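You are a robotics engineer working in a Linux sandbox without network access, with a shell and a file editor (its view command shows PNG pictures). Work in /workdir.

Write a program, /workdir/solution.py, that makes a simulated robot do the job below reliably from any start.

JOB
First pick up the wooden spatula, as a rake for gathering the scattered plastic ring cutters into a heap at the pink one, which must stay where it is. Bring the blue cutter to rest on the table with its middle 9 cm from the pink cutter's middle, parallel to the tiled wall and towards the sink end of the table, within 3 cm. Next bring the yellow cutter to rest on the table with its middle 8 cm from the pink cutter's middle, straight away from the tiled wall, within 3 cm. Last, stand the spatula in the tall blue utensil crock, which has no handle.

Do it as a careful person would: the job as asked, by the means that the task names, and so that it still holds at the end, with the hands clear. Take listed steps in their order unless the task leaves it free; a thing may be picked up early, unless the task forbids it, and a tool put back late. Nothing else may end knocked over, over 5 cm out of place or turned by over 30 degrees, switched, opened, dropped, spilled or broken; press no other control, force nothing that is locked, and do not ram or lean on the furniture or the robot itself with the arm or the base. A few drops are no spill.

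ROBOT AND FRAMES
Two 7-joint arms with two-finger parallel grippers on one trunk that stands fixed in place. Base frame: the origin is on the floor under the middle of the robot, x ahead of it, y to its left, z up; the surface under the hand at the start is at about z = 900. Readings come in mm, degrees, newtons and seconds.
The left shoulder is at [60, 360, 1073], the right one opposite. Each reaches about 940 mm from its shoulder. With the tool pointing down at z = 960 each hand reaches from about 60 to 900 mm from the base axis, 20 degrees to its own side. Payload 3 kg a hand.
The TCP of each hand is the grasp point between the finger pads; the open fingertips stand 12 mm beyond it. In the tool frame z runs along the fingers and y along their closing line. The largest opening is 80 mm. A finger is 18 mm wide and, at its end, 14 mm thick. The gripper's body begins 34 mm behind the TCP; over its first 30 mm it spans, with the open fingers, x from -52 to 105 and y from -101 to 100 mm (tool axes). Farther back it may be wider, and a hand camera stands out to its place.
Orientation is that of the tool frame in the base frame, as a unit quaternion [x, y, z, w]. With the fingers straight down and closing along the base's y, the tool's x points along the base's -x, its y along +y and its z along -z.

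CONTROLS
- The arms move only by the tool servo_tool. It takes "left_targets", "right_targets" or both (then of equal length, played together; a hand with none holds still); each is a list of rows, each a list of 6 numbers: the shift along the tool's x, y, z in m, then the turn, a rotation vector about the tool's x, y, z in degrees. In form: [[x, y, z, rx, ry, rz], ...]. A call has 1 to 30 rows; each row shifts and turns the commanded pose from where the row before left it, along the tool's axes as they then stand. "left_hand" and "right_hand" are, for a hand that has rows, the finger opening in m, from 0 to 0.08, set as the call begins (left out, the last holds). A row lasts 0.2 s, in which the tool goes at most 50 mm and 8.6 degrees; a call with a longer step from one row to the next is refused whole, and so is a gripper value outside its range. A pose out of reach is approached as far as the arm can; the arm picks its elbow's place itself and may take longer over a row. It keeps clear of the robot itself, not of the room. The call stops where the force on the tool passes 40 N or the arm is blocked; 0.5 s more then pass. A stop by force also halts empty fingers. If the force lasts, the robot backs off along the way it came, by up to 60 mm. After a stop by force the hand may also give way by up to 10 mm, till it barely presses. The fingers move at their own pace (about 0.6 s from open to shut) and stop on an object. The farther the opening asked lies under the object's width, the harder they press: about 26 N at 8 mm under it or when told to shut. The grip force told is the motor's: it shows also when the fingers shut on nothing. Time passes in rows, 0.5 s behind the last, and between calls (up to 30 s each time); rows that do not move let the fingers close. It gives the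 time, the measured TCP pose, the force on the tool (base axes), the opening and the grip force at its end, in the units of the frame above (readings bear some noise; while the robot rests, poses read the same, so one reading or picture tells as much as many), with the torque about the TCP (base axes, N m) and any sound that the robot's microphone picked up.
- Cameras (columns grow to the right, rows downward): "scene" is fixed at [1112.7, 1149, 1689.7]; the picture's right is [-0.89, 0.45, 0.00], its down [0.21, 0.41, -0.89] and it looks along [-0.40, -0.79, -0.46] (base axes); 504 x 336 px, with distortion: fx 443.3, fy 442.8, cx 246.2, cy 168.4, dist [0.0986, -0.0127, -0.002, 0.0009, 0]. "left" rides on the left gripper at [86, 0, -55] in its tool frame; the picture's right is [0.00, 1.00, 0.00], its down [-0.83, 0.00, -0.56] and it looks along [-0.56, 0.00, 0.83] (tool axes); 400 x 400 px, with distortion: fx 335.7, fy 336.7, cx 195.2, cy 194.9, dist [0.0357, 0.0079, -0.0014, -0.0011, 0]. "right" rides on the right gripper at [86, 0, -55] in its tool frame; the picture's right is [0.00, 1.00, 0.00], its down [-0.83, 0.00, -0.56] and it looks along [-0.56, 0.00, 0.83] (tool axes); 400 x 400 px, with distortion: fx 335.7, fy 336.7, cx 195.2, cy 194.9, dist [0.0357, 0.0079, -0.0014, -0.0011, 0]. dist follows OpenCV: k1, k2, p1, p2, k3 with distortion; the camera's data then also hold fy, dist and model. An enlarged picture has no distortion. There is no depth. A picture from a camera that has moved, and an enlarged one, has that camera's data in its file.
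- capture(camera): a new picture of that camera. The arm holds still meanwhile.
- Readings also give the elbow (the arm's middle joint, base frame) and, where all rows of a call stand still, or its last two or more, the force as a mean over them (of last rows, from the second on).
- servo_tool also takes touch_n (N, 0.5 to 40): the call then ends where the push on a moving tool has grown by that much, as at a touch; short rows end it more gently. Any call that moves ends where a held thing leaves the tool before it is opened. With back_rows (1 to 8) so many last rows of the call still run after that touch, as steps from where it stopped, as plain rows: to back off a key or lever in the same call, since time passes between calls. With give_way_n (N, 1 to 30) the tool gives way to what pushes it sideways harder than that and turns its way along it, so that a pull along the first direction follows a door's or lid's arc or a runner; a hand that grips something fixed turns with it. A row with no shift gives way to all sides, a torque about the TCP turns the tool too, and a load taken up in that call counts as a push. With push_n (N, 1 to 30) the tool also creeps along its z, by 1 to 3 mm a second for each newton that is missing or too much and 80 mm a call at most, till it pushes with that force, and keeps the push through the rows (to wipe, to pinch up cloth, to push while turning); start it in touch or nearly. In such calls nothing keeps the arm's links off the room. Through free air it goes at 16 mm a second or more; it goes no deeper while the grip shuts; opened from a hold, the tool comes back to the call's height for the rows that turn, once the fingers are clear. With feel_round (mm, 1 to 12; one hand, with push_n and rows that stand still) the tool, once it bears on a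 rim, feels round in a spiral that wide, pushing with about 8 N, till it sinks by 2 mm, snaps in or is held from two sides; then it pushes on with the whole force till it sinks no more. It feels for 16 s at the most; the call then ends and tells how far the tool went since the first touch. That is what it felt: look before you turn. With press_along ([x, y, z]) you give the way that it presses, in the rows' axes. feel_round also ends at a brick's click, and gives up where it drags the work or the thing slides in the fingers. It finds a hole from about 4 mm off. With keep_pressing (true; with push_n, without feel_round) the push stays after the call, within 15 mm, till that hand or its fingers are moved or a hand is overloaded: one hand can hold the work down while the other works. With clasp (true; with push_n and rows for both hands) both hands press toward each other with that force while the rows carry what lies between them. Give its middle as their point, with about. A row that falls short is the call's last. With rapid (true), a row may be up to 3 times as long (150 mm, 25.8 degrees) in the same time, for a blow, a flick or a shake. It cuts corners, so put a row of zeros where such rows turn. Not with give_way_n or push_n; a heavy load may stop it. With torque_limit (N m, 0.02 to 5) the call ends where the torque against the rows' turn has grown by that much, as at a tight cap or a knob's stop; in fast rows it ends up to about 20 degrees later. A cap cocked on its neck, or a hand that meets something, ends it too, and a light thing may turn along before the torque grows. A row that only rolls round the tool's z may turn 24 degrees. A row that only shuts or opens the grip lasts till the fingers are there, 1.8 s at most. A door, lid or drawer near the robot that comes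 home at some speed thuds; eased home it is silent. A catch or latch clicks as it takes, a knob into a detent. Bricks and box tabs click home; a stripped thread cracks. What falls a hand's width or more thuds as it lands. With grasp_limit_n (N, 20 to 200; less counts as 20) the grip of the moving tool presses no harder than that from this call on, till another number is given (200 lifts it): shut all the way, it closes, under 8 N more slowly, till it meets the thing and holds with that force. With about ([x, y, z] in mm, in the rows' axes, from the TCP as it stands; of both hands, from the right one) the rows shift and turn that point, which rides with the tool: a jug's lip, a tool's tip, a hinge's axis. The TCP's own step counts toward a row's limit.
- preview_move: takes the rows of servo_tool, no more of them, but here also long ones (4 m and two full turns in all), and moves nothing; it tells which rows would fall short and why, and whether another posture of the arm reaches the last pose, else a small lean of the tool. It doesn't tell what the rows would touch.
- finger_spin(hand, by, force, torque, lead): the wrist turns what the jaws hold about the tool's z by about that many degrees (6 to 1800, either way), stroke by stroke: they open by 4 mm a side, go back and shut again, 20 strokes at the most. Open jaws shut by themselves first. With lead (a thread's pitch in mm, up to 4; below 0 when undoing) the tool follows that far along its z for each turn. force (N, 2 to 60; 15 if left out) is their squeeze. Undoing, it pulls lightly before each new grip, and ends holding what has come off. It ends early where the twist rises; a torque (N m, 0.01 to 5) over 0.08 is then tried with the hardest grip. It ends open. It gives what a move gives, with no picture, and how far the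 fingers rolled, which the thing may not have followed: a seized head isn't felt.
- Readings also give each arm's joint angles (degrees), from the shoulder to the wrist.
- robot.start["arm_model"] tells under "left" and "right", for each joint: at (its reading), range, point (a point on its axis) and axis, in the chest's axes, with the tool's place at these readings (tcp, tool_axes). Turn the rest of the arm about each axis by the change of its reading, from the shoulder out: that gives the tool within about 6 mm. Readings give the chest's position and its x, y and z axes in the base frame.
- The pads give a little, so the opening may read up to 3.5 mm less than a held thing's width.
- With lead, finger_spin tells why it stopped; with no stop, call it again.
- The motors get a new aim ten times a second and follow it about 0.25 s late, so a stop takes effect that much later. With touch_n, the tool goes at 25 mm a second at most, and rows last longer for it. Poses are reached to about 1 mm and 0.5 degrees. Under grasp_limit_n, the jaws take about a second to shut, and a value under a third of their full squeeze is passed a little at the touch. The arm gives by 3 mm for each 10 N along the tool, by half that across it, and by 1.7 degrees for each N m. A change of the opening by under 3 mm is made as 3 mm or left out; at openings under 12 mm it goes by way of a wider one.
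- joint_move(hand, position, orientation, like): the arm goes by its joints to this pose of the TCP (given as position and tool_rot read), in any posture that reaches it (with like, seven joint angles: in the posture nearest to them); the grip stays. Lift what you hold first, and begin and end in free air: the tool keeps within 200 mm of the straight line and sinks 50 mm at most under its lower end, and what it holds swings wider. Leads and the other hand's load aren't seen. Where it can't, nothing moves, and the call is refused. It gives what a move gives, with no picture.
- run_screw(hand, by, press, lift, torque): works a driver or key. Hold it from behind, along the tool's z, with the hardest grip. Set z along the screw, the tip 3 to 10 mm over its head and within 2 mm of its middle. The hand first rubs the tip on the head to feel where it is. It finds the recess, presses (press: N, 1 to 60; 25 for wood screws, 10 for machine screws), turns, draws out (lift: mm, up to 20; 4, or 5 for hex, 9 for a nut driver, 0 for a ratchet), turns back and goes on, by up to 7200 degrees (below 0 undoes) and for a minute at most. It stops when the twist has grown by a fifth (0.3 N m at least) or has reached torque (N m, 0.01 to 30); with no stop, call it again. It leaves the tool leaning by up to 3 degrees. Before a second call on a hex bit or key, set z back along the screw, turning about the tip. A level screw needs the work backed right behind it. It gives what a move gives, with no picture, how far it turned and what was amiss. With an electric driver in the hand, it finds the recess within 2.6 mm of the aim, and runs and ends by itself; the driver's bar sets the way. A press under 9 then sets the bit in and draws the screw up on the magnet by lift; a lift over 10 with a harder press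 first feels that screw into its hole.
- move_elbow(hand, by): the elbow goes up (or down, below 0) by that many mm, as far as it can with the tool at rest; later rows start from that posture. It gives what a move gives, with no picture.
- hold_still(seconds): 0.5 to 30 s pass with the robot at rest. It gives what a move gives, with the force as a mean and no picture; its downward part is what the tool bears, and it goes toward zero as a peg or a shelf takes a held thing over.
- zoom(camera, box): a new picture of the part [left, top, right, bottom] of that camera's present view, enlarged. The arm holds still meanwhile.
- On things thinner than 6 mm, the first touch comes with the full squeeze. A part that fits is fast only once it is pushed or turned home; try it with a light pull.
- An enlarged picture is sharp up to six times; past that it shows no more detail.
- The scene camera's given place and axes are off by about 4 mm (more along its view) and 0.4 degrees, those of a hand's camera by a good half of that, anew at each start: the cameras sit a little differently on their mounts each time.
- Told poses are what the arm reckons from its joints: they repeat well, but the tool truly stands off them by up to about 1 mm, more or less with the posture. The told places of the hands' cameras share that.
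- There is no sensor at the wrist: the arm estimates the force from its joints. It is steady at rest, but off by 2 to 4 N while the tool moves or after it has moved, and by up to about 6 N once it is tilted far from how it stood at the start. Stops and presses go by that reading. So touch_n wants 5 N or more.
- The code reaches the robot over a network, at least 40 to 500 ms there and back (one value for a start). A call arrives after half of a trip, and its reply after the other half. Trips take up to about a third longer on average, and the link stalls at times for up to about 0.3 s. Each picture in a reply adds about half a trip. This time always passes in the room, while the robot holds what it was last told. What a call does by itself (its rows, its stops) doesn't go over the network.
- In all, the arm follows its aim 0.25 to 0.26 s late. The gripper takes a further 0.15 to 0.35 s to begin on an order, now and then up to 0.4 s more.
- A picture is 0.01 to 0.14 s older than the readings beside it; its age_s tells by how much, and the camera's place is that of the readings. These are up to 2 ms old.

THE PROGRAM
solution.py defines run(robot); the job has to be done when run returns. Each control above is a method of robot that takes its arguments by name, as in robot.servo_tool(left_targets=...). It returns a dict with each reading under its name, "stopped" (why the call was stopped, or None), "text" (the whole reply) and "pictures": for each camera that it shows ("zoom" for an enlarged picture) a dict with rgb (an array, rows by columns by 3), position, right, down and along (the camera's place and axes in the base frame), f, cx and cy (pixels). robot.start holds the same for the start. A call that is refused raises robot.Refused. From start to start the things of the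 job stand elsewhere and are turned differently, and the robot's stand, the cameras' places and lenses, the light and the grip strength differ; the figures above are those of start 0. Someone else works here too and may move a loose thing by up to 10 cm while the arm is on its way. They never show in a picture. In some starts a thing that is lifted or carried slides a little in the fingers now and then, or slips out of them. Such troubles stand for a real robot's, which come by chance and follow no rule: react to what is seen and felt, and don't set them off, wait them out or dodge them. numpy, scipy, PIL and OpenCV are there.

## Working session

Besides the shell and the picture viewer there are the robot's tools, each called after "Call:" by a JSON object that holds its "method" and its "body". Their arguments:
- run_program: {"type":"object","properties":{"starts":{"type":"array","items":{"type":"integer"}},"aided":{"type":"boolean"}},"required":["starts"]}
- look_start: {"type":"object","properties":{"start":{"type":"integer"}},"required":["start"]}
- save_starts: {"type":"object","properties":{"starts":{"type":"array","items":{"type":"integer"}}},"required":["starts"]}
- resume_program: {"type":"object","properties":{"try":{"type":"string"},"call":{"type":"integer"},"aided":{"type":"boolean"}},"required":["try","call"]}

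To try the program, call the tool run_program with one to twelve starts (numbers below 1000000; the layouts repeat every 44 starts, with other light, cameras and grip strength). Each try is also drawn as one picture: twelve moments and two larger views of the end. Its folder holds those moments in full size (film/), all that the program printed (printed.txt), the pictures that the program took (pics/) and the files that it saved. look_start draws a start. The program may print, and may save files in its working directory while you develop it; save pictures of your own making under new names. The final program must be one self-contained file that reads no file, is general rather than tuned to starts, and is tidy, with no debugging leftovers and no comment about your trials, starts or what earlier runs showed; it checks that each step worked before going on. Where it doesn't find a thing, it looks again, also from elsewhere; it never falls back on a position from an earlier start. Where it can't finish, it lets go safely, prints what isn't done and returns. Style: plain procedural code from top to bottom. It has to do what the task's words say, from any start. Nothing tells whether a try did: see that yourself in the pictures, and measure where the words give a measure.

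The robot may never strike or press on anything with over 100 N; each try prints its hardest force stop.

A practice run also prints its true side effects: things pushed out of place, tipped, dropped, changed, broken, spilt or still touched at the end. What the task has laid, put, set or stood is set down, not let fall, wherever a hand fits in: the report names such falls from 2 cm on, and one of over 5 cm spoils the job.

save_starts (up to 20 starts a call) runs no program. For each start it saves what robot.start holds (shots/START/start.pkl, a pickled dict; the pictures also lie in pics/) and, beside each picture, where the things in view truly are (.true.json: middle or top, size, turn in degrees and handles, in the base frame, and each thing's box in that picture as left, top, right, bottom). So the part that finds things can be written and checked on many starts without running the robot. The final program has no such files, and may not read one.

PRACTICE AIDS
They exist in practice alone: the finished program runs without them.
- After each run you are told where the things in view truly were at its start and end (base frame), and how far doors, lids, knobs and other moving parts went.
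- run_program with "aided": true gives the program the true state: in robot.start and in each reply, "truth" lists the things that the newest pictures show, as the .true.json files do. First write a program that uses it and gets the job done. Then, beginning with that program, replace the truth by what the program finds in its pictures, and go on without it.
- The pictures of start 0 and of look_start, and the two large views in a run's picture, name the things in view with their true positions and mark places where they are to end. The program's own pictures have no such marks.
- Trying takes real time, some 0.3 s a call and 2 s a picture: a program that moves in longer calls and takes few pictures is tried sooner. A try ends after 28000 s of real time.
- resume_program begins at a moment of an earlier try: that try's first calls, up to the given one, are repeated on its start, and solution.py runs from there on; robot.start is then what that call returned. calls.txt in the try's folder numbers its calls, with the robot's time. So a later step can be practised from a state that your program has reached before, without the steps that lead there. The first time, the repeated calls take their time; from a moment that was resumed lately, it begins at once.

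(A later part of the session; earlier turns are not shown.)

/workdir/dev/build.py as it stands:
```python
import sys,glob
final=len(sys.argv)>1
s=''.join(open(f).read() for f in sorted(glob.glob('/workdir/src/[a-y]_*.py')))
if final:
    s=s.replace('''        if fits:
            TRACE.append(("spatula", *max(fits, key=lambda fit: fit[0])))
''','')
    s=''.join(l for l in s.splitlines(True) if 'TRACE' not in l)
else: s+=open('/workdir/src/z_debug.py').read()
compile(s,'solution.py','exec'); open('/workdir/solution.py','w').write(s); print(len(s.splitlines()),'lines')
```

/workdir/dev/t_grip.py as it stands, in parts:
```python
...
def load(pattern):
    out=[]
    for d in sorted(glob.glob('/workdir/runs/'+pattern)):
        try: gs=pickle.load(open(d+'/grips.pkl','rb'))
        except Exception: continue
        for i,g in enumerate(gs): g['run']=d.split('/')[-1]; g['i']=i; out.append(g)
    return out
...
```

View /workdir/dev/m.png

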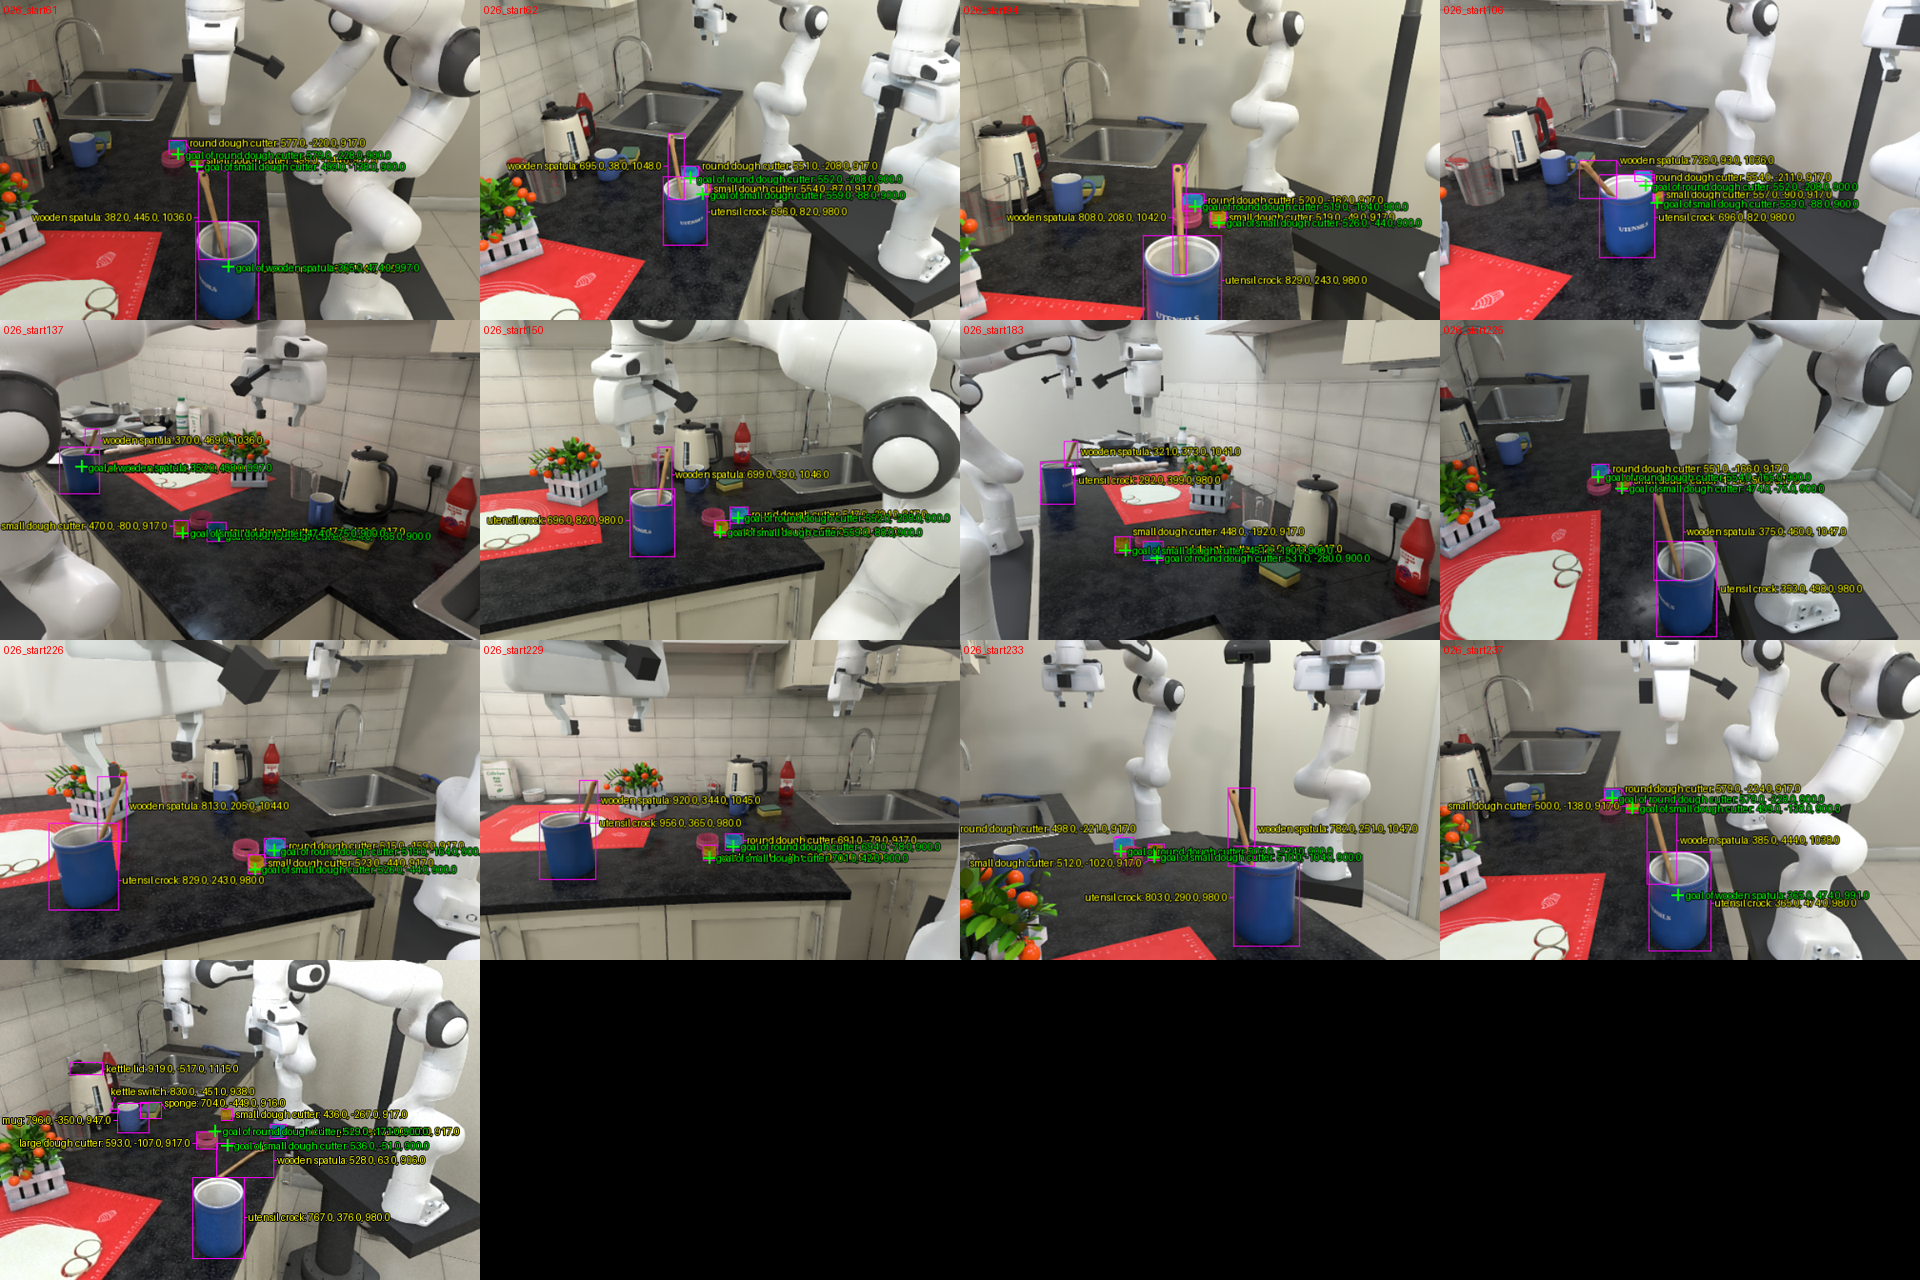

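```bash
cd /workdir && for s in 25 27 28; do echo "--- $s"; python3 dev/tl.py 027_start$s | cut -c1-250 | grep -v "^$" | awk 'NR>3'; done
```

```text
--- 25
47 park right Pr4 ~r[481 -379 1349 0 0] S[385., 47., -2., 0] 
51 look_for_spatula Pl5 ~l[343 101 1126 -52 1] S[388., 45., -2., 0] 
56 pick_up [388 45 -2 0] Pl28 Pr3 Pl5 ~l[414 177 1153 -70 18] ~r[290 47 1024 -182 -40] R[291 49 960 178 -40] R[291 49 915 178 -40] R[292 49 991 -183 -40]DROP 
77 look_for_spatula Pl6 ~l[438 180 1144 -110 12] S[384., 46., -4., 0] 
79 pick_up [384 46 -4 0] Pl28 Pr0 Pl2 R[287 52 960 -184 -40] R[287 52 915 -184 -40] R[287 52 990 -184 -40]DROP 
92 look_for_spatula Pl2 S[368., 50., -3., 0] 
92 pick_up [368 50 -3 0] Pl32 Pr0 Pl2 R[271 55 960 -183 -40] R[271 55 915 -183 -40] R[272 56 990 -183 -40] G[238 50 -17] 
103 rake blue at [337 -293] off 262 Pr13 Pl8 ~l[372 70 1359 -94 21] R[515 42 990 -183 -40] ~r[456 -452 1120 -30 -10] R[280 -349 952 -30 -10] G[240 48 -0] 
114 rake blue at [337 -293] off 262 Pr8 Pl4 R[281 -349 952 -30 -10] ~r[365 -495 1082 -60 -12] G[240 48 1] 
119 rake blue at [337 -293] off 262 Pr5 R[260 -312 952 -60 -12] R[260 -312 907 -60 -12] R[332 -271 907 -60 -12] G[240 47 4] Pl16 ~l[578 -104 1181 -134 32] G[240 49 -3] 
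129 rake blue at [403 -257] off 186 Pr2 R[399 -234 907 -60 -11] G[240 49 -3] 
132 rake blue at [470 -218] off 109 Pr2 R[469 -193 907 -60 -11] G[239 49 -3] Pl8 ~l[347 -16 1178 -57 31] G[244 52 -3] 
140 rake blue at [540 -178] off 32 Pr2 R[494 -181 907 -58 -8] G[243 53 -3] 
142 rake yellow at [568 -412] off 351 Pr9 Pl12 ~l[629 -28 1191 -102 39] R[495 -182 952 -58 -8] ~r[561 -397 1192 -248 35] G[241 47 -2] 
153 rake yellow at [568 -412] off 351 Pr3 R[588 -460 952 -247 29] R[588 -460 907 -247 29] R[551 -372 907 -247 29] G[242 49 2] Pl11 ~l[368 -198 1178 -41 32] G[240 49 -2] 
164 rake yellow at [537 -337] off 272 Pr4 R[514 -284 907 -247 49] G[241 50 -3] 
169 rake yellow at [505 -256] off 187 Pr1 R[500 -215 907 -264 68] G[242 51 -4] Pl10 ~l[613 74 1190 -110 38] G[243 51 6] 
178 rake yellow at [498 -178] off 108 Pr2 R[493 -134 907 -263 69] G[243 52 10] 
182 rake yellow at [487 -103] off 33 Pr1 R[487 -110 907 -267 70] G[241 52 10] R[487 -108 952 -267 70] G[244 52 10] Pl8 ~l[369 10 1257 -37 19] G[246 52 -5] 
189 stand_in_crock Pr7 Pl7 ~l[298 435 1270 -20 26] R[487 -110 952 -267 70] ~r[485 195 1324 -255 72] R[453 399 1090 -255 72] G[244 56 -1] 
202 stand_in_crock Pr3 R[455 399 1090 -255 76] R[447 427 902 -255 76]touch R[472 336 1144 -255 76] R[497 242 1169 -255 76] R[497 242 1279 -255 76] 
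221 stands_in_crock Pl2 
221 look_for Pr6 ~r[566 -90 1114 87 -7] 
225 look_for blue Pr4 ~r[564 -191 1116 87 -6] 
227 look_for yellow Pr1 
227 park left Pl2 ~l[378 480 1350 -0 0] 
230 park right Pr2 ~r[380 -480 1350 0 0]
--- 27
39 park right Pr3 ~r[381 -480 1350 -0 0] S[723., 200., -44., 0] 
42 look_for_spatula Pl5 ~l[707 216 1114 -44 -8] S[725., 193., -44., 0] 
47 pick_up [725 193 -44 0] Pl18 PrNONE Pr6 ~r[701 16 1155 59 18] ~l[659 258 1025 -44 -20] L[658 258 960 -44 -20] L[658 258 915 -44 -20] L[659 258 989 -44 -20] G[240 -110 -4] 
61 rake blue at [598 -82] off 95 
61 lay_down right Pl0 Pr5 ~r[688 -80 1151 67 16] ~l[672 110 974 -20 -21] L[895 29 936 -20 -20] L[895 29 906 -20 -20] L[671 109 1034 -20 -20] 
73 look_for_spatula Pl3 L[714 115 1123 -40 -1] S[755., 79., -20., 0] 
75 pick_up [755 79 -20 0] Pl29 Pr3 Pl7 ~l[697 284 1256 -61 19] ~r[664 112 1026 -200 -40] R[664 112 960 160 -40] R[664 112 915 160 -40] R[664 112 991 -200 -40] G[242 49 -21] 
90 rake blue at [598 -82] off 95 Pr7 Pl8 ~l[490 270 1268 -80 27] ~r[396 -112 1083 -149 -11] G[235 50 -21] 
97 rake blue at [598 -82] off 95 Pr4 R[578 -5 952 -149 -10] R[578 -5 907 -149 -10] R[616 -68 907 -149 -10] G[240 49 -20] Pl10 ~l[582 -112 1205 -194 -14] G[235 50 -2] 
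109 rake blue at [633 -141] off 26 Pr4 R[627 -90 907 -148 -10] G[230 53 -2] 
111 rake yellow at [530 -265] off 256 Pr10 Pl16 ~l[682 -14 1183 -124 34] R[628 -90 952 -148 -10] ~r[531 -220 1164 89 26] G[236 49 -0] 
120 rake yellow at [530 -265] off 256 Pr4 R[529 -317 952 89 31] R[529 -317 907 89 31] R[531 -236 907 89 31] G[236 50 1] 
126 rake yellow at [530 -194] off 197 Pr4 R[531 -159 907 88 32] G[238 51 1] 
130 rake yellow at [527 -120] off 149 Pr9 Pl11 ~l[352 98 1440 -48 9] R[531 -165 952 88 32] ~r[570 -94 1172 32 23] G[237 50 3] 
138 rake yellow at [529 -119] off 147 Pr5 R[480 -149 952 32 22] R[480 -149 907 32 22] R[535 -115 907 32 22] G[234 51 3] Pl8 ~l[684 84 1174 -123 30] G[235 52 -6] 
147 rake yellow at [570 -90] off 96 Pr5 R[585 -81 907 31 24] G[235 52 -6] 
151 rake yellow at [624 -55] off 32 Pr6 R[605 -64 907 26 24] G[235 53 -6] R[604 -64 952 26 24] G[235 53 -6] 
154 stand_in_crock PrNONE 
154 lay_down left Pr1 Pl10 ~l[260 290 1359 -53 21] R[603 -65 990 26 24] ~r[549 10 999 80 -37] R[507 -228 938 80 -37] R[507 -228 908 80 -37] R[549 9 1035 80 -37] 
171 look_for_spatula Pr6 ~r[458 -125 1132 31 5] S[533., -84., -100., 0] 
173 pick_up [533 -84 -100 0] Pl4 Pr17 Pr4 ~r[453 -212 1139 39 9] ~l[550 10 1025 80 -40] L[551 11 960 80 -40] L[551 11 915 80 -40] L[550 11 991 80 -40] G[239 49 -1] L[508 -231 978 80 -40] G[239 49 -2] 
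191 stand_in_crock Pl16 Pr16 ~r[775 -78 1209 70 49] L[508 -231 1105 80 -40] ~l[778 121 1342 30 62] L[907 241 1090 30 62] G[238 48 -6] 
202 stand_in_crock Pl9 L[907 241 1090 30 61] L[923 250 902 30 61]touch L[869 220 1149 30 61] L[793 177 1196 30 61] L[793 177 1306 30 61] 
222 stands_in_crock Pl6 ~l[746 195 1256 15 19] 
224 look_for Pr5 ~r[701 -112 1114 49 -8] 
226 look_for blue Pr5 ~r[634 -165 1109 4 -11] 
229 look_for yellow Pr1 
229 park left Pl2 ~l[478 378 1351 -0 0] 
232 park right Pr2 ~r[480 -379 1350 -0 0]
--- 28
35 park right Pr3 ~r[381 -480 1351 -0 -0] S[697., -14., -24., 0] 
38 look_for_spatula Pr6 ~r[620 -102 1138 49 8] S[701., -12., -24., 0] 
44 pick_up [701 -12 -24 0] Pl15 Pr17 Pr5 ~r[696 -179 1156 63 19] ~l[613 28 1023 -204 -15] L[614 28 959 156 -15] L[614 28 914 156 -15] L[613 28 989 -204 -15]DROP 
66 look_for_spatula Pr4 R[669 -174 1150 79 15] S[698., -5., -24., 0] 
68 pick_up [698 -5 -24 0] Pl8 Pr17 Pr2 L[610 35 960 -204 -30] L[610 35 915 -204 -30] L[610 36 990 -204 -30] G[242 59 -2] 
80 rake blue at [336 -99] off 242 Pl13 Pr11 ~r[251 -292 1340 57 9] L[835 -65 990 -204 -30] ~l[376 -117 1213 -26 31] L[278 -71 952 -25 31] G[239 56 -2] 
93 rake blue at [332 -98] off 246 Pl6 L[274 -70 952 -25 28] L[274 -70 907 -25 28] L[344 -104 907 -25 28] G[243 54 -7] Pr9 ~r[501 -287 1171 -234 28] G[243 56 -42] 
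104 lay_down right Pl4 Pr3 L[340 -102 990 -25 28] ~l[581 5 1000 60 -34] L[455 -211 937 60 -34] L[455 -211 907 60 -34]touch L[580 5 1042 60 -34] 
118 look_for_spatula Pr6 ~r[490 -273 1156 78 19] S[530., -91., -119., 5] Pr8 ~r[386 -79 1148 -5 14] S[533., -79., -120., -1] 
126 pick_up [533 -79 -120 -1] Pl14 Pr5 Pl11 ~l[250 281 1368 -60 25] ~r[582 5 1025 60 -40] R[582 5 960 60 -39] R[582 5 915 60 -39] R[582 5 990 60 -39]DROP 
147 look_for_spatula Pr6 ~r[511 -110 1208 55 -12] S[532., -78., -120., 0] 
149 pick_up [532 -78 -120 0] Pl18 Pr4 Pl8 ~l[268 96 1264 -47 24] ~r[581 4 1027 60 -40] R[580 6 960 60 -40] R[580 6 915 60 -40] R[580 6 990 60 -40] G[299 44 19] 
165 rake blue at [394 -128] off 177 Pr10 Pl8 ~l[388 169 1268 -86 26] ~r[419 -140 1245 -26 26] G[243 47 15] 
174 rake blue at [395 -127] off 176 Pr6 R[342 -101 952 -26 29] R[342 -101 907 -26 29] R[413 -136 907 -26 29] G[240 48 11] Pl16 ~l[523 78 1260 -112 22] G[238 48 9] 
184 rake blue at [454 -164] off 109 Pr5 R[480 -175 907 -23 30] G[242 50 9] 
187 rake blue at [520 -197] off 35 Pr6 R[501 -192 907 -15 32] G[245 50 9] 
190 rake yellow at [473 -276] off 211 Pr10 Pl4 R[499 -191 952 -15 32] ~r[624 -363 1167 -30 18] G[243 50 14] Pl12 ~l[289 -178 1186 -28 36] G[242 57 14] 
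198 rake yellow at [474 -276] off 211 Pr9 R[511 -298 952 -30 24] R[511 -298 907 -30 24] R[421 -246 907 -30 24] G[234 58 12] Pl9 ~l[463 -31 1177 -94 31] G[237 54 11] 
209 rake yellow at [403 -232] off 216 Pr11 R[394 -227 907 -30 6] G[238 55 11] 
213 rake yellow at [365 -208] off 231 Pr13 Pl10 ~l[258 -6 1342 -53 11] R[393 -228 952 -30 6] ~r[408 -181 1171 32 27] G[242 54 8] 
221 rake yellow at [366 -207] off 230 Pr7 R[317 -238 952 32 26] R[317 -238 907 32 26] R[407 -181 907 32 26] G[238 55 8] 
228 rake yellow at [449 -156] off 132 Pr6 R[494 -127 907 33 27] G[239 56 8] Pl13 ~l[629 371 1198 -102 44] G[237 56 -3] Pl16 ~l[665 7 1152 -139 18] G[254 57 -7] 
239 rake yellow at [533 -110] off 37 Pr6 Pl14 ~l[626 272 1192 -104 40] R[521 -121 907 43 29] G[240 53 -0] Pl9 ~l[373 23 1340 -29 10] G[242 52 2] 
249 rake yellow at [572 -75] off 15 Pr3 Pl6 ~l[451 102 1254 -44 17] R[538 -106 952 43 29] ~r[702 38 1166 41 20] G[242 52 7] 
256 rake yellow at [571 -77] off 14 Pr0 R[602 -46 952 45 19] R[602 -46 907 45 19] R[589 -59 907 45 19] G[243 51 7] R[589 -57 952 45 19] G[241 51 7] Pl14 G[241 51 7] 
267 stand_in_crock PrNONE 
267 lay_down left Pr2 Pl7 ~l[264 93 1256 -49 20] R[590 -55 990 45 19] ~r[486 -50 998 80 -39] R[441 -294 938 80 -39] R[441 -294 908 80 -39]touch R[484 -50 1042 80 -39] 
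282 look_for_spatula Pr6 ~r[464 -113 1194 -265 -24] S[469., -143., -100., 0] 
284 pick_up [469 -143 -100 0] Pl3 Pr16 Pr6 ~r[371 -244 1224 17 -1] ~l[486 -48 1026 80 -40] L[486 -48 960 80 -40] L[486 -48 915 80 -40] L[486 -49 990 80 -40] G[240 50 0] L[442 -291 982 80 -40] G[240 50 0] 
305 stand_in_crock Pl20 Pr32 ~r[759 -72 1296 79 42] L[442 -291 1105 80 -40] ~l[746 199 1334 60 70] L[849 379 1090 60 70] G[238 50 -1] 
317 stand_in_crock Pl13 L[849 379 1090 60 70] L[864 404 902 60 70]touch L[819 324 1135 60 70] L[772 242 1170 60 70] L[772 242 1280 60 70] 
337 stands_in_crock Pl6 ~l[736 315 1248 28 15] 
340 look_for Pr5 ~r[623 -139 1107 27 -14] 
343 look_for blue Pr5 ~r[531 -220 1115 39 -6] 
345 look_for yellow Pr1 
345 park left Pl2 ~l[480 380 1350 0 -0] 
349 park right Pr3 ~r[480 -380 1351 0 -0]
```

```bash
cd /workdir && python3 dev/build.py final && cp solution.py dev/final_v1.py && grep -n -i "trace\|truth\|open(\|pickle\|debug\|trial run\|start [0-9]" solution.py; grep -n "^ *#" solution.py; tail -25 solution.py; md5sum solution.py
```

```text
1438 lines
18:# Radius and height of the round things, and of the room that a spatula standing in the crock may take up.
24:# Hue range and saturation range after white balance.
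33:# Half width of the spatula against the distance from the tip of its blade.
41:# Balls (x, y, z, radius) that wrap the hand in its own frame, and (station, side, radius) for the spatula.
48:# Balls along the arm: the shares of shoulder, elbow and wrist in each centre, and the radius.
58:# Kitchen things stand along the wall, under cupboards: the arms keep to the front strip of the counter.
62:# Where the left hand goes for a first look round (x, y, heading, pitch); the right hand mirrors it.
80:# ---------------------------------------------------------------- geometry
120:# ---------------------------------------------------------------- pictures
410:# ---------------------------------------------------------------- arms
748:# ---------------------------------------------------------------- looking
1007:# ---------------------------------------------------------------- picking up and laying down
1134:# ---------------------------------------------------------------- raking
1271:# ---------------------------------------------------------------- the crock
1327:# ---------------------------------------------------------------- the job
1363:        # When the cutters get no further, all plans shun the present pose and lean towards another heading.
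            off = level_distance(job["things"][ring], goal)
            print(f"{'Done' if off <= 30 else 'Not done'}: the {ring} cutter is {off:.0f} mm from its place.")
    print("Done: the spatula stands in the crock." if "handle" in job["things"]
          else "Not done: the spatula does not stand in the crock.")


def run(robot):
    arms = {hand: {key: np.array(value, float) for key, value in robot.start["arm_model"][hand].items()}
            for hand in OTHER}
    for arm in arms.values():
        arm["axis"], arm["shoulder"] = unit(arm["axis"]), arm["point"][1] + robot.start["chest position"]
    job = {"robot": robot, "reading": robot.start, "arms": arms, "shifts": {}, "counter": None, "survey": [],
           "things": {}, "doubts": dict.fromkeys(ROUND, np.inf), "due": set(), "placed": {"pink"},
           "pink_home": None, "near_pink": False, "spatula": None, "taker": None, "holder": None, "grip": None,
           "failed": {hand: [] for hand in OTHER}, "bias": np.zeros(3)}
    try:
        work(job)
        for ring in RINGS:
            look_for(job, ring)
    except (GiveUp, robot.Refused) as trouble:
        print(f"Stopped: {trouble}.")
        let_go(job)
    for hand in OTHER:
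        park(job, hand)
    report(job)
aa18fa142de526c2a7359df0c0a398e8  solution.py
```

Call:
{"method": "run_program", "body": {"starts": [32,33,34,35,36,37,38,39,40,41,42,43], "aided": false}}

```text
start 32: the program ran to its end; ended at 352 s after 205 calls; force stops 0; side effects: none; picture: runs/029_start32/film.png
truly, at the start (base frame, mm): wooden spatula middle [725.0, 181.0, 906.0], turned -43.0 degrees; round dough cutter middle [425.0, -67.0, 917.0], turned -20.0 degrees; table right end top [870.0, -247.0, 900.0], turned -135.0 degrees; small dough cutter middle [598.0, -263.0, 917.0], turned -63.0 degrees; table front strip top [1022.0, 534.0, 900.0], turned -135.0 degrees; utensil crock middle [821.0, 408.0, 980.0], turned 105.0 degrees
truly, at the end (base frame, mm): wooden spatula middle [812.0, 367.0, 1044.0], turned 76.0 degrees; round dough cutter middle [655.0, -22.0, 917.0], turned -25.0 degrees; table right end top [870.0, -247.0, 900.0], turned -135.0 degrees; small dough cutter middle [654.0, 91.0, 917.0], turned -47.0 degrees; table front strip top [1022.0, 534.0, 900.0], turned -135.0 degrees; utensil crock middle [821.0, 408.0, 980.0], turned 105.0 degrees
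truly, parts that move: pan cupboard door turns from 0 (shut) to 108 (open) degrees: 0 at the start, 0 to 0 on the way, 0 at the end; kettle switch turns from 0 (shut) to 14 (open) degrees: 0 at the start, 0 to 0 on the way, 0 at the end; kettle lid turns from 0 (shut) to 82 (open) degrees: -0 at the start, -0 to -0 on the way, -0 at the end
The spatula has not come up with the fingers.
The spatula has not come up with the fingers.
The spatula has slipped out of the fingers.
The spatula has slipped out of the fingers.
Done: the pink cutter is 0 mm from its place.
Done: the blue cutter is 5 mm from its place.
Done: the yellow cutter is 8 mm from its place.
Done: the spatula stands in the crock.

start 33: the program ran to its end; ended at 222 s after 127 calls; force stops 0; side effects: none; picture: runs/029_start33/film.png
truly, at the start (base frame, mm): wooden spatula middle [311.0, 88.0, 906.0], turned 59.0 degrees; round dough cutter middle [292.0, -199.0, 917.0], turned -155.0 degrees; table right end top [790.0, -210.0, 900.0], turned -90.0 degrees; small dough cutter middle [641.0, -229.0, 917.0], turned 13.0 degrees; table front strip top [345.0, 450.0, 900.0], turned -90.0 degrees; utensil crock middle [297.0, 447.0, 980.0], turned 126.0 degrees; dough round middle [584.0, 336.0, 905.0]; dough scrap middle [552.0, 355.0, 904.0]; dough round middle [574.0, 396.0, 906.0]; large dough cutter middle [477.0, 5.0, 917.0], turned -90.0 degrees; dough sheet middle [689.0, 434.0, 904.0]
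truly, at the end (base frame, mm): wooden spatula middle [335.0, 468.0, 1047.0], turned -150.0 degrees; round dough cutter middle [470.0, -84.0, 917.0], turned -135.0 degrees; table right end top [790.0, -210.0, 900.0], turned -90.0 degrees; small dough cutter middle [396.0, 6.0, 917.0], turned 19.0 degrees; table front strip top [345.0, 450.0, 900.0], turned -90.0 degrees; utensil crock middle [297.0, 447.0, 980.0], turned 126.0 degrees
truly, parts that move: kettle lid turns from 0 (shut) to 82 (open) degrees: -0 at the start, -0 to -0 on the way, -0 at the end; kettle switch turns from 0 (shut) to 14 (open) degrees: 0 at the start, 0 to 0 on the way, 0 at the end
Done: the pink cutter is 1 mm from its place.
Done: the blue cutter is 6 mm from its place.
Done: the yellow cutter is 1 mm from its place.
Done: the spatula stands in the crock.

start 34: the program ran to its end; ended at 390 s after 207 calls; force stops 0; side effects: none; picture: runs/029_start34/film.png
truly, at the start (base frame, mm): wooden spatula middle [709.0, 199.0, 906.0], turned 174.0 degrees; round dough cutter middle [602.0, -30.0, 917.0], turned 115.0 degrees; table right end top [834.0, -354.0, 900.0], turned -135.0 degrees; small dough cutter middle [751.0, -242.0, 917.0], turned -29.0 degrees; utensil crock middle [850.0, 383.0, 980.0], turned -100.0 degrees
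truly, at the end (base frame, mm): wooden spatula middle [830.0, 346.0, 1045.0], turned 62.0 degrees; round dough cutter middle [748.0, -90.0, 917.0], turned 118.0 degrees; table right end top [834.0, -354.0, 900.0], turned -135.0 degrees; small dough cutter middle [752.0, 26.0, 917.0], turned -23.0 degrees; utensil crock middle [850.0, 383.0, 980.0], turned -100.0 degrees
truly, parts that move: kettle switch turns from 0 (shut) to 14 (open) degrees: 0 at the start, 0 to 0 on the way, 0 at the end; kettle lid turns from 0 (shut) to 82 (open) degrees: -0 at the start, -0 to -0 on the way, -0 at the end; right table cupboard door turns from 0 (shut) to 108 (open) degrees: 0 at the start, 0 to 0 on the way, 0 at the end; pan cupboard door turns from 0 (shut) to 108 (open) degrees: 0 at the start, 0 to 0 on the way, 0 at the end
The spatula has not come up with the fingers.
Done: the pink cutter is 2 mm from its place.
Done: the blue cutter is 2 mm from its place.
Done: the yellow cutter is 3 mm from its place.
Done: the spatula stands in the crock.

start 35: the program ran to its end; ended at 260 s after 126 calls; force stops 0; side effects: none; picture: runs/029_start35/film.png
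truly, at the start (base frame, mm): wooden spatula middle [511.0, -32.0, 906.0], turned -75.0 degrees; round dough cutter middle [538.0, -367.0, 917.0], turned -95.0 degrees; table right end top [940.0, -360.0, 900.0], turned -90.0 degrees; small dough cutter middle [832.0, -405.0, 917.0], turned 178.0 degrees; table front strip top [495.0, 300.0, 900.0], turned -90.0 degrees; utensil crock middle [567.0, 418.0, 980.0], turned 79.0 degrees
truly, at the end (base frame, mm): wooden spatula middle [567.0, 379.0, 1042.0], turned 92.0 degrees; round dough cutter middle [661.0, -219.0, 917.0], turned -101.0 degrees; table right end top [940.0, -360.0, 900.0], turned -90.0 degrees; small dough cutter middle [579.0, -121.0, 917.0], turned -169.0 degrees; table front strip top [495.0, 300.0, 900.0], turned -90.0 degrees; utensil crock middle [567.0, 418.0, 980.0], turned 79.0 degrees
truly, parts that move: kettle lid turns from 0 (shut) to 82 (open) degrees: -0 at the start, -0 to -0 on the way, -0 at the end; kettle switch turns from 0 (shut) to 14 (open) degrees: 0 at the start, 0 to 0 on the way, 0 at the end
Done: the pink cutter is 4 mm from its place.
Done: the blue cutter is 6 mm from its place.
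Done: the yellow cutter is 1 mm from its place.
Done: the spatula stands in the crock.

start 36: the program ran to its end; ended at 277 s after 159 calls; force stops 0; side effects: none; picture: runs/029_start36/film.png
truly, at the start (base frame, mm): wooden spatula middle [663.0, 252.0, 906.0], turned -135.0 degrees; round dough cutter middle [440.0, -61.0, 917.0], turned -28.0 degrees; table right end top [834.0, -283.0, 900.0], turned -135.0 degrees; small dough cutter middle [613.0, -269.0, 917.0], turned 138.0 degrees; table front strip top [986.0, 499.0, 900.0], turned -135.0 degrees; utensil crock middle [885.0, 305.0, 980.0], turned -151.0 degrees
truly, at the end (base frame, mm): wooden spatula middle [847.0, 280.0, 1048.0], turned 30.0 degrees; round dough cutter middle [629.0, -61.0, 917.0], turned -27.0 degrees; table right end top [834.0, -283.0, 900.0], turned -135.0 degrees; small dough cutter middle [633.0, 58.0, 917.0], turned 131.0 degrees; table front strip top [986.0, 499.0, 900.0], turned -135.0 degrees; utensil crock middle [885.0, 305.0, 980.0], turned -151.0 degrees
truly, parts that move: kettle lid turns from 0 (shut) to 82 (open) degrees: -0 at the start, -0 to -0 on the way, -0 at the end; right table cupboard door turns from 0 (shut) to 108 (open) degrees: 0 at the start, 0 to 0 on the way, 0 at the end; pan cupboard door turns from 0 (shut) to 108 (open) degrees: 0 at the start, 0 to 0 on the way, 0 at the end
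The spatula has slipped out of the fingers.
Done: the pink cutter is 3 mm from its place.
Done: the blue cutter is 6 mm from its place.
Done: the yellow cutter is 7 mm from its place.
Done: the spatula stands in the crock.

start 37: the program ran to its end; ended at 232 s after 144 calls; force stops 0; side effects: none; picture: runs/029_start37/film.png
truly, at the start (base frame, mm): wooden spatula middle [431.0, 9.0, 906.0], turned -101.0 degrees; round dough cutter middle [354.0, -212.0, 917.0], turned -92.0 degrees; table right end top [890.0, -210.0, 900.0], turned -90.0 degrees; small dough cutter middle [679.0, -280.0, 917.0], turned -78.0 degrees; table front strip top [445.0, 450.0, 900.0], turned -90.0 degrees; utensil crock middle [504.0, 343.0, 980.0], turned 19.0 degrees; large dough cutter middle [595.0, -152.0, 917.0], turned -90.0 degrees
truly, at the end (base frame, mm): wooden spatula middle [517.0, 305.0, 1043.0], turned 105.0 degrees; round dough cutter middle [598.0, -234.0, 917.0], turned -79.0 degrees; table right end top [890.0, -210.0, 900.0], turned -90.0 degrees; small dough cutter middle [512.0, -160.0, 917.0], turned -91.0 degrees; table front strip top [445.0, 450.0, 900.0], turned -90.0 degrees; utensil crock middle [504.0, 343.0, 980.0], turned 19.0 degrees
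truly, parts that move: kettle switch turns from 0 (shut) to 14 (open) degrees: 0 at the start, 0 to 0 on the way, 0 at the end; kettle lid turns from 0 (shut) to 82 (open) degrees: -0 at the start, -0 to -0 on the way, -0 at the end; right table cupboard door turns from 0 (shut) to 108 (open) degrees: 0 at the start, 0 to 0 on the way, 0 at the end
Done: the pink cutter is 2 mm from its place.
Done: the blue cutter is 11 mm from its place.
Done: the yellow cutter is 9 mm from its place.
Done: the spatula stands in the crock.

start 38: the program ran to its end; ended at 380 s after 208 calls; force stops 0; side effects: none; picture: runs/029_start38/film.png
truly, at the start (base frame, mm): wooden spatula middle [566.0, 204.0, 906.0], turned -121.0 degrees; round dough cutter middle [474.0, 4.0, 917.0], turned -61.0 degrees; table right end top [834.0, -283.0, 900.0], turned -135.0 degrees; small dough cutter middle [511.0, -247.0, 917.0], turned -23.0 degrees; utensil crock middle [779.0, 386.0, 980.0], turned 69.0 degrees
truly, at the end (base frame, mm): wooden spatula middle [712.0, 227.0, 906.0], turned 151.0 degrees; round dough cutter middle [645.0, -92.0, 917.0], turned -56.0 degrees; table right end top [834.0, -283.0, 900.0], turned -135.0 degrees; small dough cutter middle [648.0, 23.0, 917.0], turned -6.0 degrees; utensil crock middle [779.0, 386.0, 980.0], turned 69.0 degrees; dough round middle [1075.0, 249.0, 905.0]; dough scrap middle [1066.0, 285.0, 904.0]; large dough cutter middle [715.0, -32.0, 917.0], turned -135.0 degrees; dough round middle [1110.0, 299.0, 906.0]
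truly, parts that move: kettle switch turns from 0 (shut) to 14 (open) degrees: 0 at the start, 0 to 0 on the way, 0 at the end; kettle lid turns from 0 (shut) to 82 (open) degrees: -0 at the start, -0 to -0 on the way, -0 at the end; pan cupboard door turns from 0 (shut) to 108 (open) degrees: 0 at the start, 0 to 0 on the way, 0 at the end
The spatula has slipped out of the fingers.
The spatula has not come up with the fingers.
Stopped: there is no way on with this grip, and no room to lay the spatula down.
Done: the pink cutter is 2 mm from its place.
Done: the blue cutter is 6 mm from its place.
Done: the yellow cutter is 9 mm from its place.
Not done: the spatula does not stand in the crock.

start 39: the program ran to its end; ended at 225 s after 132 calls; force stops 0; side effects: none; picture: runs/029_start39/film.png
truly, at the start (base frame, mm): wooden spatula middle [479.0, 98.0, 906.0], turned 29.0 degrees; round dough cutter middle [378.0, -107.0, 917.0], turned -132.0 degrees; table right end top [834.0, -283.0, 900.0], turned -135.0 degrees; small dough cutter middle [535.0, -344.0, 917.0], turned -42.0 degrees; utensil crock middle [816.0, 272.0, 980.0], turned 126.0 degrees; large dough cutter middle [532.0, -146.0, 917.0], turned -135.0 degrees
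truly, at the end (base frame, mm): wooden spatula middle [794.0, 237.0, 1043.0], turned 61.0 degrees; round dough cutter middle [463.0, -206.0, 917.0], turned -132.0 degrees; table right end top [834.0, -283.0, 900.0], turned -135.0 degrees; small dough cutter middle [482.0, -86.0, 917.0], turned -42.0 degrees; utensil crock middle [816.0, 272.0, 980.0], turned 126.0 degrees
truly, parts that move: kettle switch turns from 0 (shut) to 14 (open) degrees: 0 at the start, 0 to 0 on the way, 0 at the end; kettle lid turns from 0 (shut) to 82 (open) degrees: -0 at the start, -0 to -0 on the way, -0 at the end
Done: the pink cutter is 2 mm from its place.
Done: the blue cutter is 6 mm from its place.
Done: the yellow cutter is 7 mm from its place.
Done: the spatula stands in the crock.

start 40: the program ran to its end; ended at 347 s after 186 calls; force stops 0; side effects: none; picture: runs/029_start40/film.png
truly, at the start (base frame, mm): wooden spatula middle [778.0, 100.0, 906.0], turned 154.0 degrees; round dough cutter middle [596.0, -26.0, 917.0], turned 146.0 degrees; table right end top [905.0, -283.0, 900.0], turned -135.0 degrees; small dough cutter middle [523.0, -258.0, 917.0], turned 151.0 degrees; table front strip top [1057.0, 499.0, 900.0], turned -135.0 degrees; utensil crock middle [880.0, 231.0, 980.0], turned 117.0 degrees
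truly, at the end (base frame, mm): wooden spatula middle [844.0, 207.0, 1046.0], turned 34.0 degrees; round dough cutter middle [635.0, -117.0, 917.0], turned 144.0 degrees; table right end top [905.0, -283.0, 900.0], turned -135.0 degrees; small dough cutter middle [635.0, 2.0, 917.0], turned 146.0 degrees; table front strip top [1057.0, 499.0, 900.0], turned -135.0 degrees; utensil crock middle [880.0, 231.0, 980.0], turned 117.0 degrees
truly, parts that move: kettle lid turns from 0 (shut) to 82 (open) degrees: -0 at the start, -0 to -0 on the way, -0 at the end; kettle switch turns from 0 (shut) to 14 (open) degrees: 0 at the start, 0 to 0 on the way, 0 at the end; pan cupboard door turns from 0 (shut) to 108 (open) degrees: 0 at the start, 0 to 0 on the way, 0 at the end
Done: the pink cutter is 2 mm from its place.
Done: the blue cutter is 4 mm from its place.
Done: the yellow cutter is 7 mm from its place.
Done: the spatula stands in the crock.

start 41: the program ran to its end; ended at 262 s after 161 calls; force stops 0; side effects: none; picture: runs/029_start41/film.png
truly, at the start (base frame, mm): wooden spatula middle [555.0, 149.0, 906.0], turned -161.0 degrees; round dough cutter middle [508.0, -77.0, 917.0], turned -135.0 degrees; table right end top [834.0, -283.0, 900.0], turned -135.0 degrees; small dough cutter middle [529.0, -236.0, 917.0], turned 142.0 degrees; table front strip top [986.0, 499.0, 900.0], turned -135.0 degrees; utensil crock middle [914.0, 331.0, 980.0], turned -67.0 degrees; mug middle [796.0, -350.0, 947.0], turned 165.0 degrees; sponge middle [704.0, -449.0, 916.0]
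truly, at the end (base frame, mm): wooden spatula middle [882.0, 299.0, 1049.0], turned 46.0 degrees; round dough cutter middle [597.0, -152.0, 917.0], turned -134.0 degrees; table right end top [834.0, -283.0, 900.0], turned -135.0 degrees; small dough cutter middle [600.0, -36.0, 917.0], turned 148.0 degrees; table front strip top [986.0, 499.0, 900.0], turned -135.0 degrees; utensil crock middle [914.0, 331.0, 980.0], turned -67.0 degrees
truly, parts that move: kettle switch turns from 0 (shut) to 14 (open) degrees: 0 at the start, 0 to 0 on the way, 0 at the end; kettle lid turns from 0 (shut) to 82 (open) degrees: -0 at the start, -0 to -0 on the way, -0 at the end; pan cupboard door turns from 0 (shut) to 108 (open) degrees: 0 at the start, 0 to 0 on the way, 0 at the end
The spatula has slipped out of the fingers.
The spatula has slipped out of the fingers.
Done: the pink cutter is 1 mm from its place.
Done: the blue cutter is 6 mm from its place.
Done: the yellow cutter is 9 mm from its place.
Done: the spatula stands in the crock.

start 42: the program ran to its end; ended at 215 s after 124 calls; force stops 0; side effects: none; picture: runs/029_start42/film.png
truly, at the start (base frame, mm): wooden spatula middle [610.0, 248.0, 906.0], turned -148.0 degrees; round dough cutter middle [441.0, 78.0, 917.0], turned -120.0 degrees; table right end top [834.0, -283.0, 900.0], turned -135.0 degrees; small dough cutter middle [607.0, -224.0, 917.0], turned -35.0 degrees; table front strip top [986.0, 499.0, 900.0], turned -135.0 degrees; utensil crock middle [904.0, 507.0, 980.0], turned 86.0 degrees
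truly, at the end (base frame, mm): wooden spatula middle [880.0, 466.0, 1052.0], turned 61.0 degrees; round dough cutter middle [692.0, -24.0, 917.0], turned -113.0 degrees; table right end top [834.0, -283.0, 900.0], turned -135.0 degrees; small dough cutter middle [706.0, 97.0, 917.0], turned -33.0 degrees; table front strip top [986.0, 499.0, 900.0], turned -135.0 degrees; utensil crock middle [904.0, 507.0, 980.0], turned 86.0 degrees
truly, parts that move: right table cupboard door turns from 0 (shut) to 108 (open) degrees: 0 at the start, 0 to 0 on the way, 0 at the end; kettle lid turns from 0 (shut) to 82 (open) degrees: -0 at the start, -0 to -0 on the way, -0 at the end
Done: the pink cutter is 1 mm from its place.
Done: the blue cutter is 7 mm from its place.
Done: the yellow cutter is 6 mm from its place.
Done: the spatula stands in the crock.

start 43: the program ran to its end; ended at 252 s after 119 calls; force stops 0; side effects: none; picture: runs/029_start43/film.png
truly, at the start (base frame, mm): wooden spatula middle [727.0, 249.0, 906.0], turned -71.0 degrees; round dough cutter middle [517.0, 146.0, 917.0], turned 25.0 degrees; table right end top [870.0, -247.0, 900.0], turned -135.0 degrees; small dough cutter middle [609.0, -146.0, 917.0], turned 132.0 degrees; table front strip top [1022.0, 534.0, 900.0], turned -135.0 degrees; utensil crock middle [955.0, 422.0, 980.0], turned 68.0 degrees
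truly, at the end (base frame, mm): wooden spatula middle [924.0, 395.0, 1043.0], turned 47.0 degrees; round dough cutter middle [727.0, -34.0, 917.0], turned 23.0 degrees; table right end top [870.0, -247.0, 900.0], turned -135.0 degrees; small dough cutter middle [733.0, 86.0, 917.0], turned 130.0 degrees; table front strip top [1022.0, 534.0, 900.0], turned -135.0 degrees; utensil crock middle [955.0, 422.0, 980.0], turned 68.0 degrees
truly, parts that move: right table cupboard door turns from 0 (shut) to 108 (open) degrees: 0 at the start, 0 to 0 on the way, 0 at the end; kettle lid turns from 0 (shut) to 82 (open) degrees: -0 at the start, -0 to -0 on the way, -0 at the end
The spatula has not come up with the fingers.
Done: the pink cutter is 1 mm from its place.
Done: the blue cutter is 5 mm from its place.
Done: the yellow cutter is 4 mm from its place.
Done: the spatula stands in the crock.
```

View /workdir/runs/029_start38/film.png

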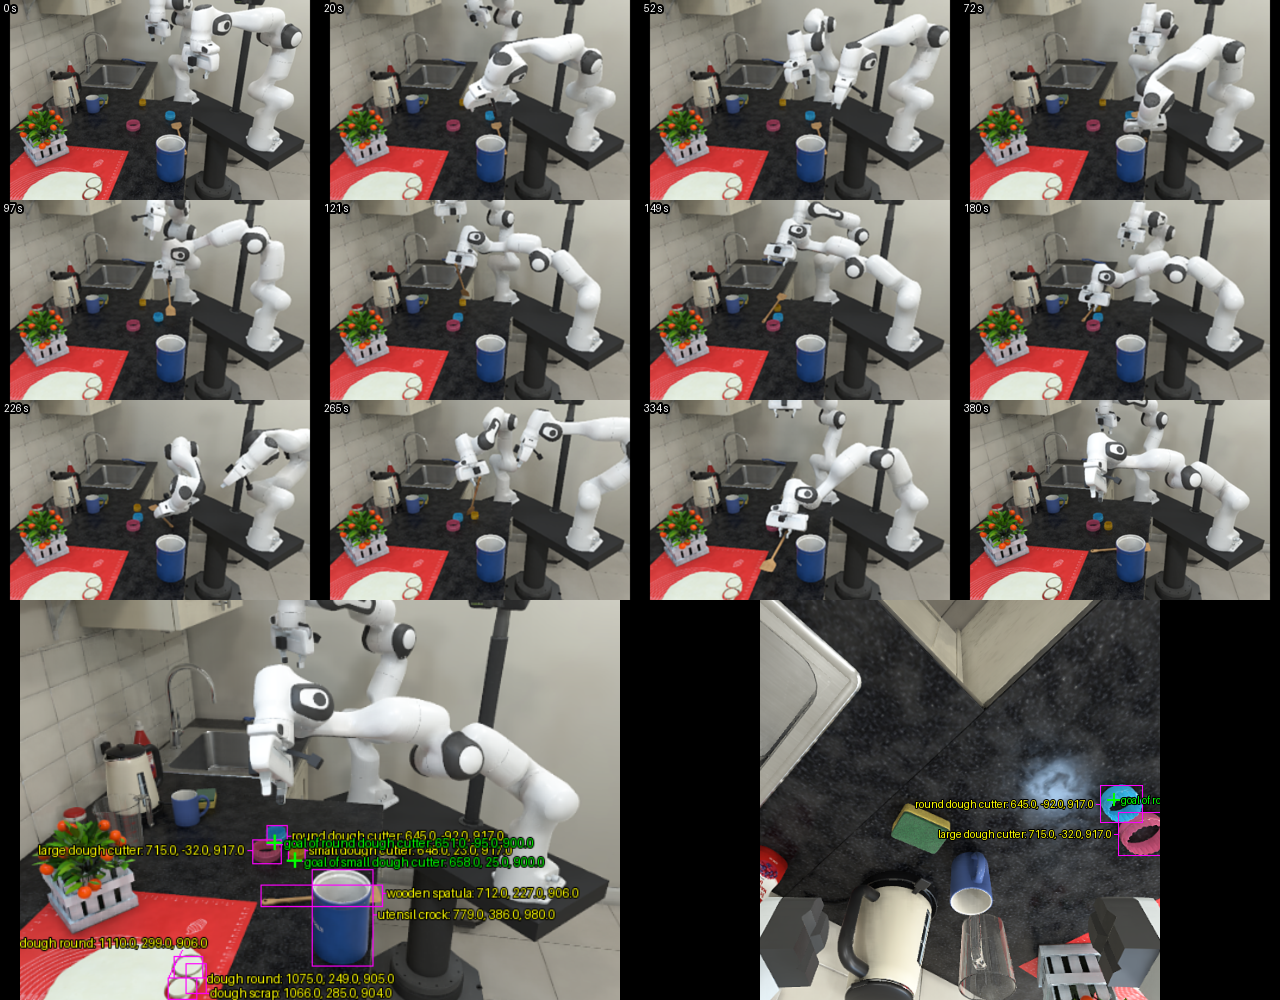

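```bash
cd /workdir && ls runs/029_start38/pics | tail -40 | tr '\n' ' '; tail -45 runs/029_start38/calls.txt | tr '\n' ';'; cat dev/mont.py
```

```text
168_left.json 168_left.png 170_left.json 170_left.png 176_left.json 176_left.png 178_left.json 178_left.png 184_left.json 184_left.png 188_left.json 188_left.png 191_left.json 191_left.png 193_left.json 193_left.png 196_left.json 196_left.png 206_left.json 206_left.png 212_left.json 212_left.png 213_right.json 213_right.png 217_right.json 217_right.png 219_right.json 219_right.png 222_right.json 222_right.png 228_right.json 228_right.png 232_right.json 232_right.png 234_right.json 234_right.png 236_right.json 236_right.png 238_right.json 238_right.png 164 288.8 s move_elbow;165 289.0 s capture;166 294.2 s servo_tool;167 296.2 s move_elbow;168 299.3 s servo_tool;169 300.6 s servo_tool;170 302.8 s servo_tool;171 304.7 s servo_tool;172 306.2 s servo_tool;173 308.1 s servo_tool;174 308.5 s capture;175 314.2 s servo_tool;176 316.9 s servo_tool;177 320.5 s servo_tool;178 321.8 s servo_tool;179 322.1 s capture;180 322.5 s capture;181 325.4 s servo_tool;182 327.4 s servo_tool;183 328.9 s servo_tool;184 329.2 s capture;185 330.3 s servo_tool;186 330.6 s capture;187 334.0 s servo_tool;188 334.3 s capture;189 338.8 s servo_tool;190 340.9 s move_elbow;191 342.4 s servo_tool;192 346.0 s servo_tool;193 347.6 s servo_tool;194 347.9 s capture;195 351.6 s servo_tool;196 353.1 s move_elbow;197 353.4 s capture;198 354.9 s hold_still;199 355.2 s capture;200 358.7 s servo_tool;201 358.9 s capture;202 360.6 s hold_still;203 360.9 s capture;204 365.0 s servo_tool;205 373.4 s servo_tool;206 375.5 s servo_tool;207 376.8 s servo_tool;208 379.9 s servo_tool;import sys, cv2, numpy as np, os
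def mont(files, out, cols=3, h=400, w=504):
    ims=[]
    for f in files:
        i=cv2.imread(f) if isinstance(f,str) else f
        s=min(h/i.shape[0], w/i.shape[1])
        i=cv2.resize(i,None,fx=s,fy=s,interpolation=cv2.INTER_AREA if s<1 else cv2.INTER_CUBIC)
        c=np.zeros((h,w,3),np.uint8); c[:i.shape[0],:i.shape[1]]=i[:h,:w]
        if isinstance(f,str): cv2.putText(c,os.path.basename(f),(3,14),0,0.5,(255,0,255),1)
        ims.append(c)
    while len(ims)%cols: ims.append(ims[0]*0)
    cv2.imwrite(out,np.vstack([np.hstack(ims[i:i+cols]) for i in range(0,len(ims),cols)]))
if __name__=='__main__':
    mont(sys.argv[5:], sys.argv[1], int(sys.argv[2]), int(sys.argv[3]), int(sys.argv[4]))
```

```bash
cd /workdir && P=runs/029_start38/pics; python3 dev/mont.py dev/m.png 4 400 400 $P/196_left.png $P/206_left.png $P/212_left.png $P/213_right.png $P/217_right.png $P/219_right.png $P/222_right.png $P/228_right.png $P/232_right.png $P/234_right.png $P/236_right.png $P/238_right.png; for n in 213 217 219 222 228 232 234 236 238; do python3 -c "
import json;j=json.load(open('$P/${n}_right.json'));print($n,j.get('position'),j.get('along'))"; done
```

```text
213 [740.8, -168.4, 1180.2] [0.3294, 0.8816, -0.338]
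217 [740.8, -168.3, 1180.1] [0.3293, 0.8817, -0.338]
219 [740.8, -168.3, 1180.2] [0.3293, 0.8817, -0.338]
222 [377.7, -369.0, 1478.0] [0.5524, 0.6308, -0.545]
228 [200.1, 32.5, 1181.7] [0.8613, 0.5061, -0.0455]
232 [468.3, -268.7, 1479.9] [0.3865, 0.8438, -0.3724]
234 [468.5, -268.7, 1479.8] [0.3864, 0.8438, -0.3726]
236 [200.0, 232.5, 1379.2] [0.9382, 0.1612, -0.3063]
238 [200.3, 232.1, 1379.4] [0.9378, 0.1619, -0.3071]
```

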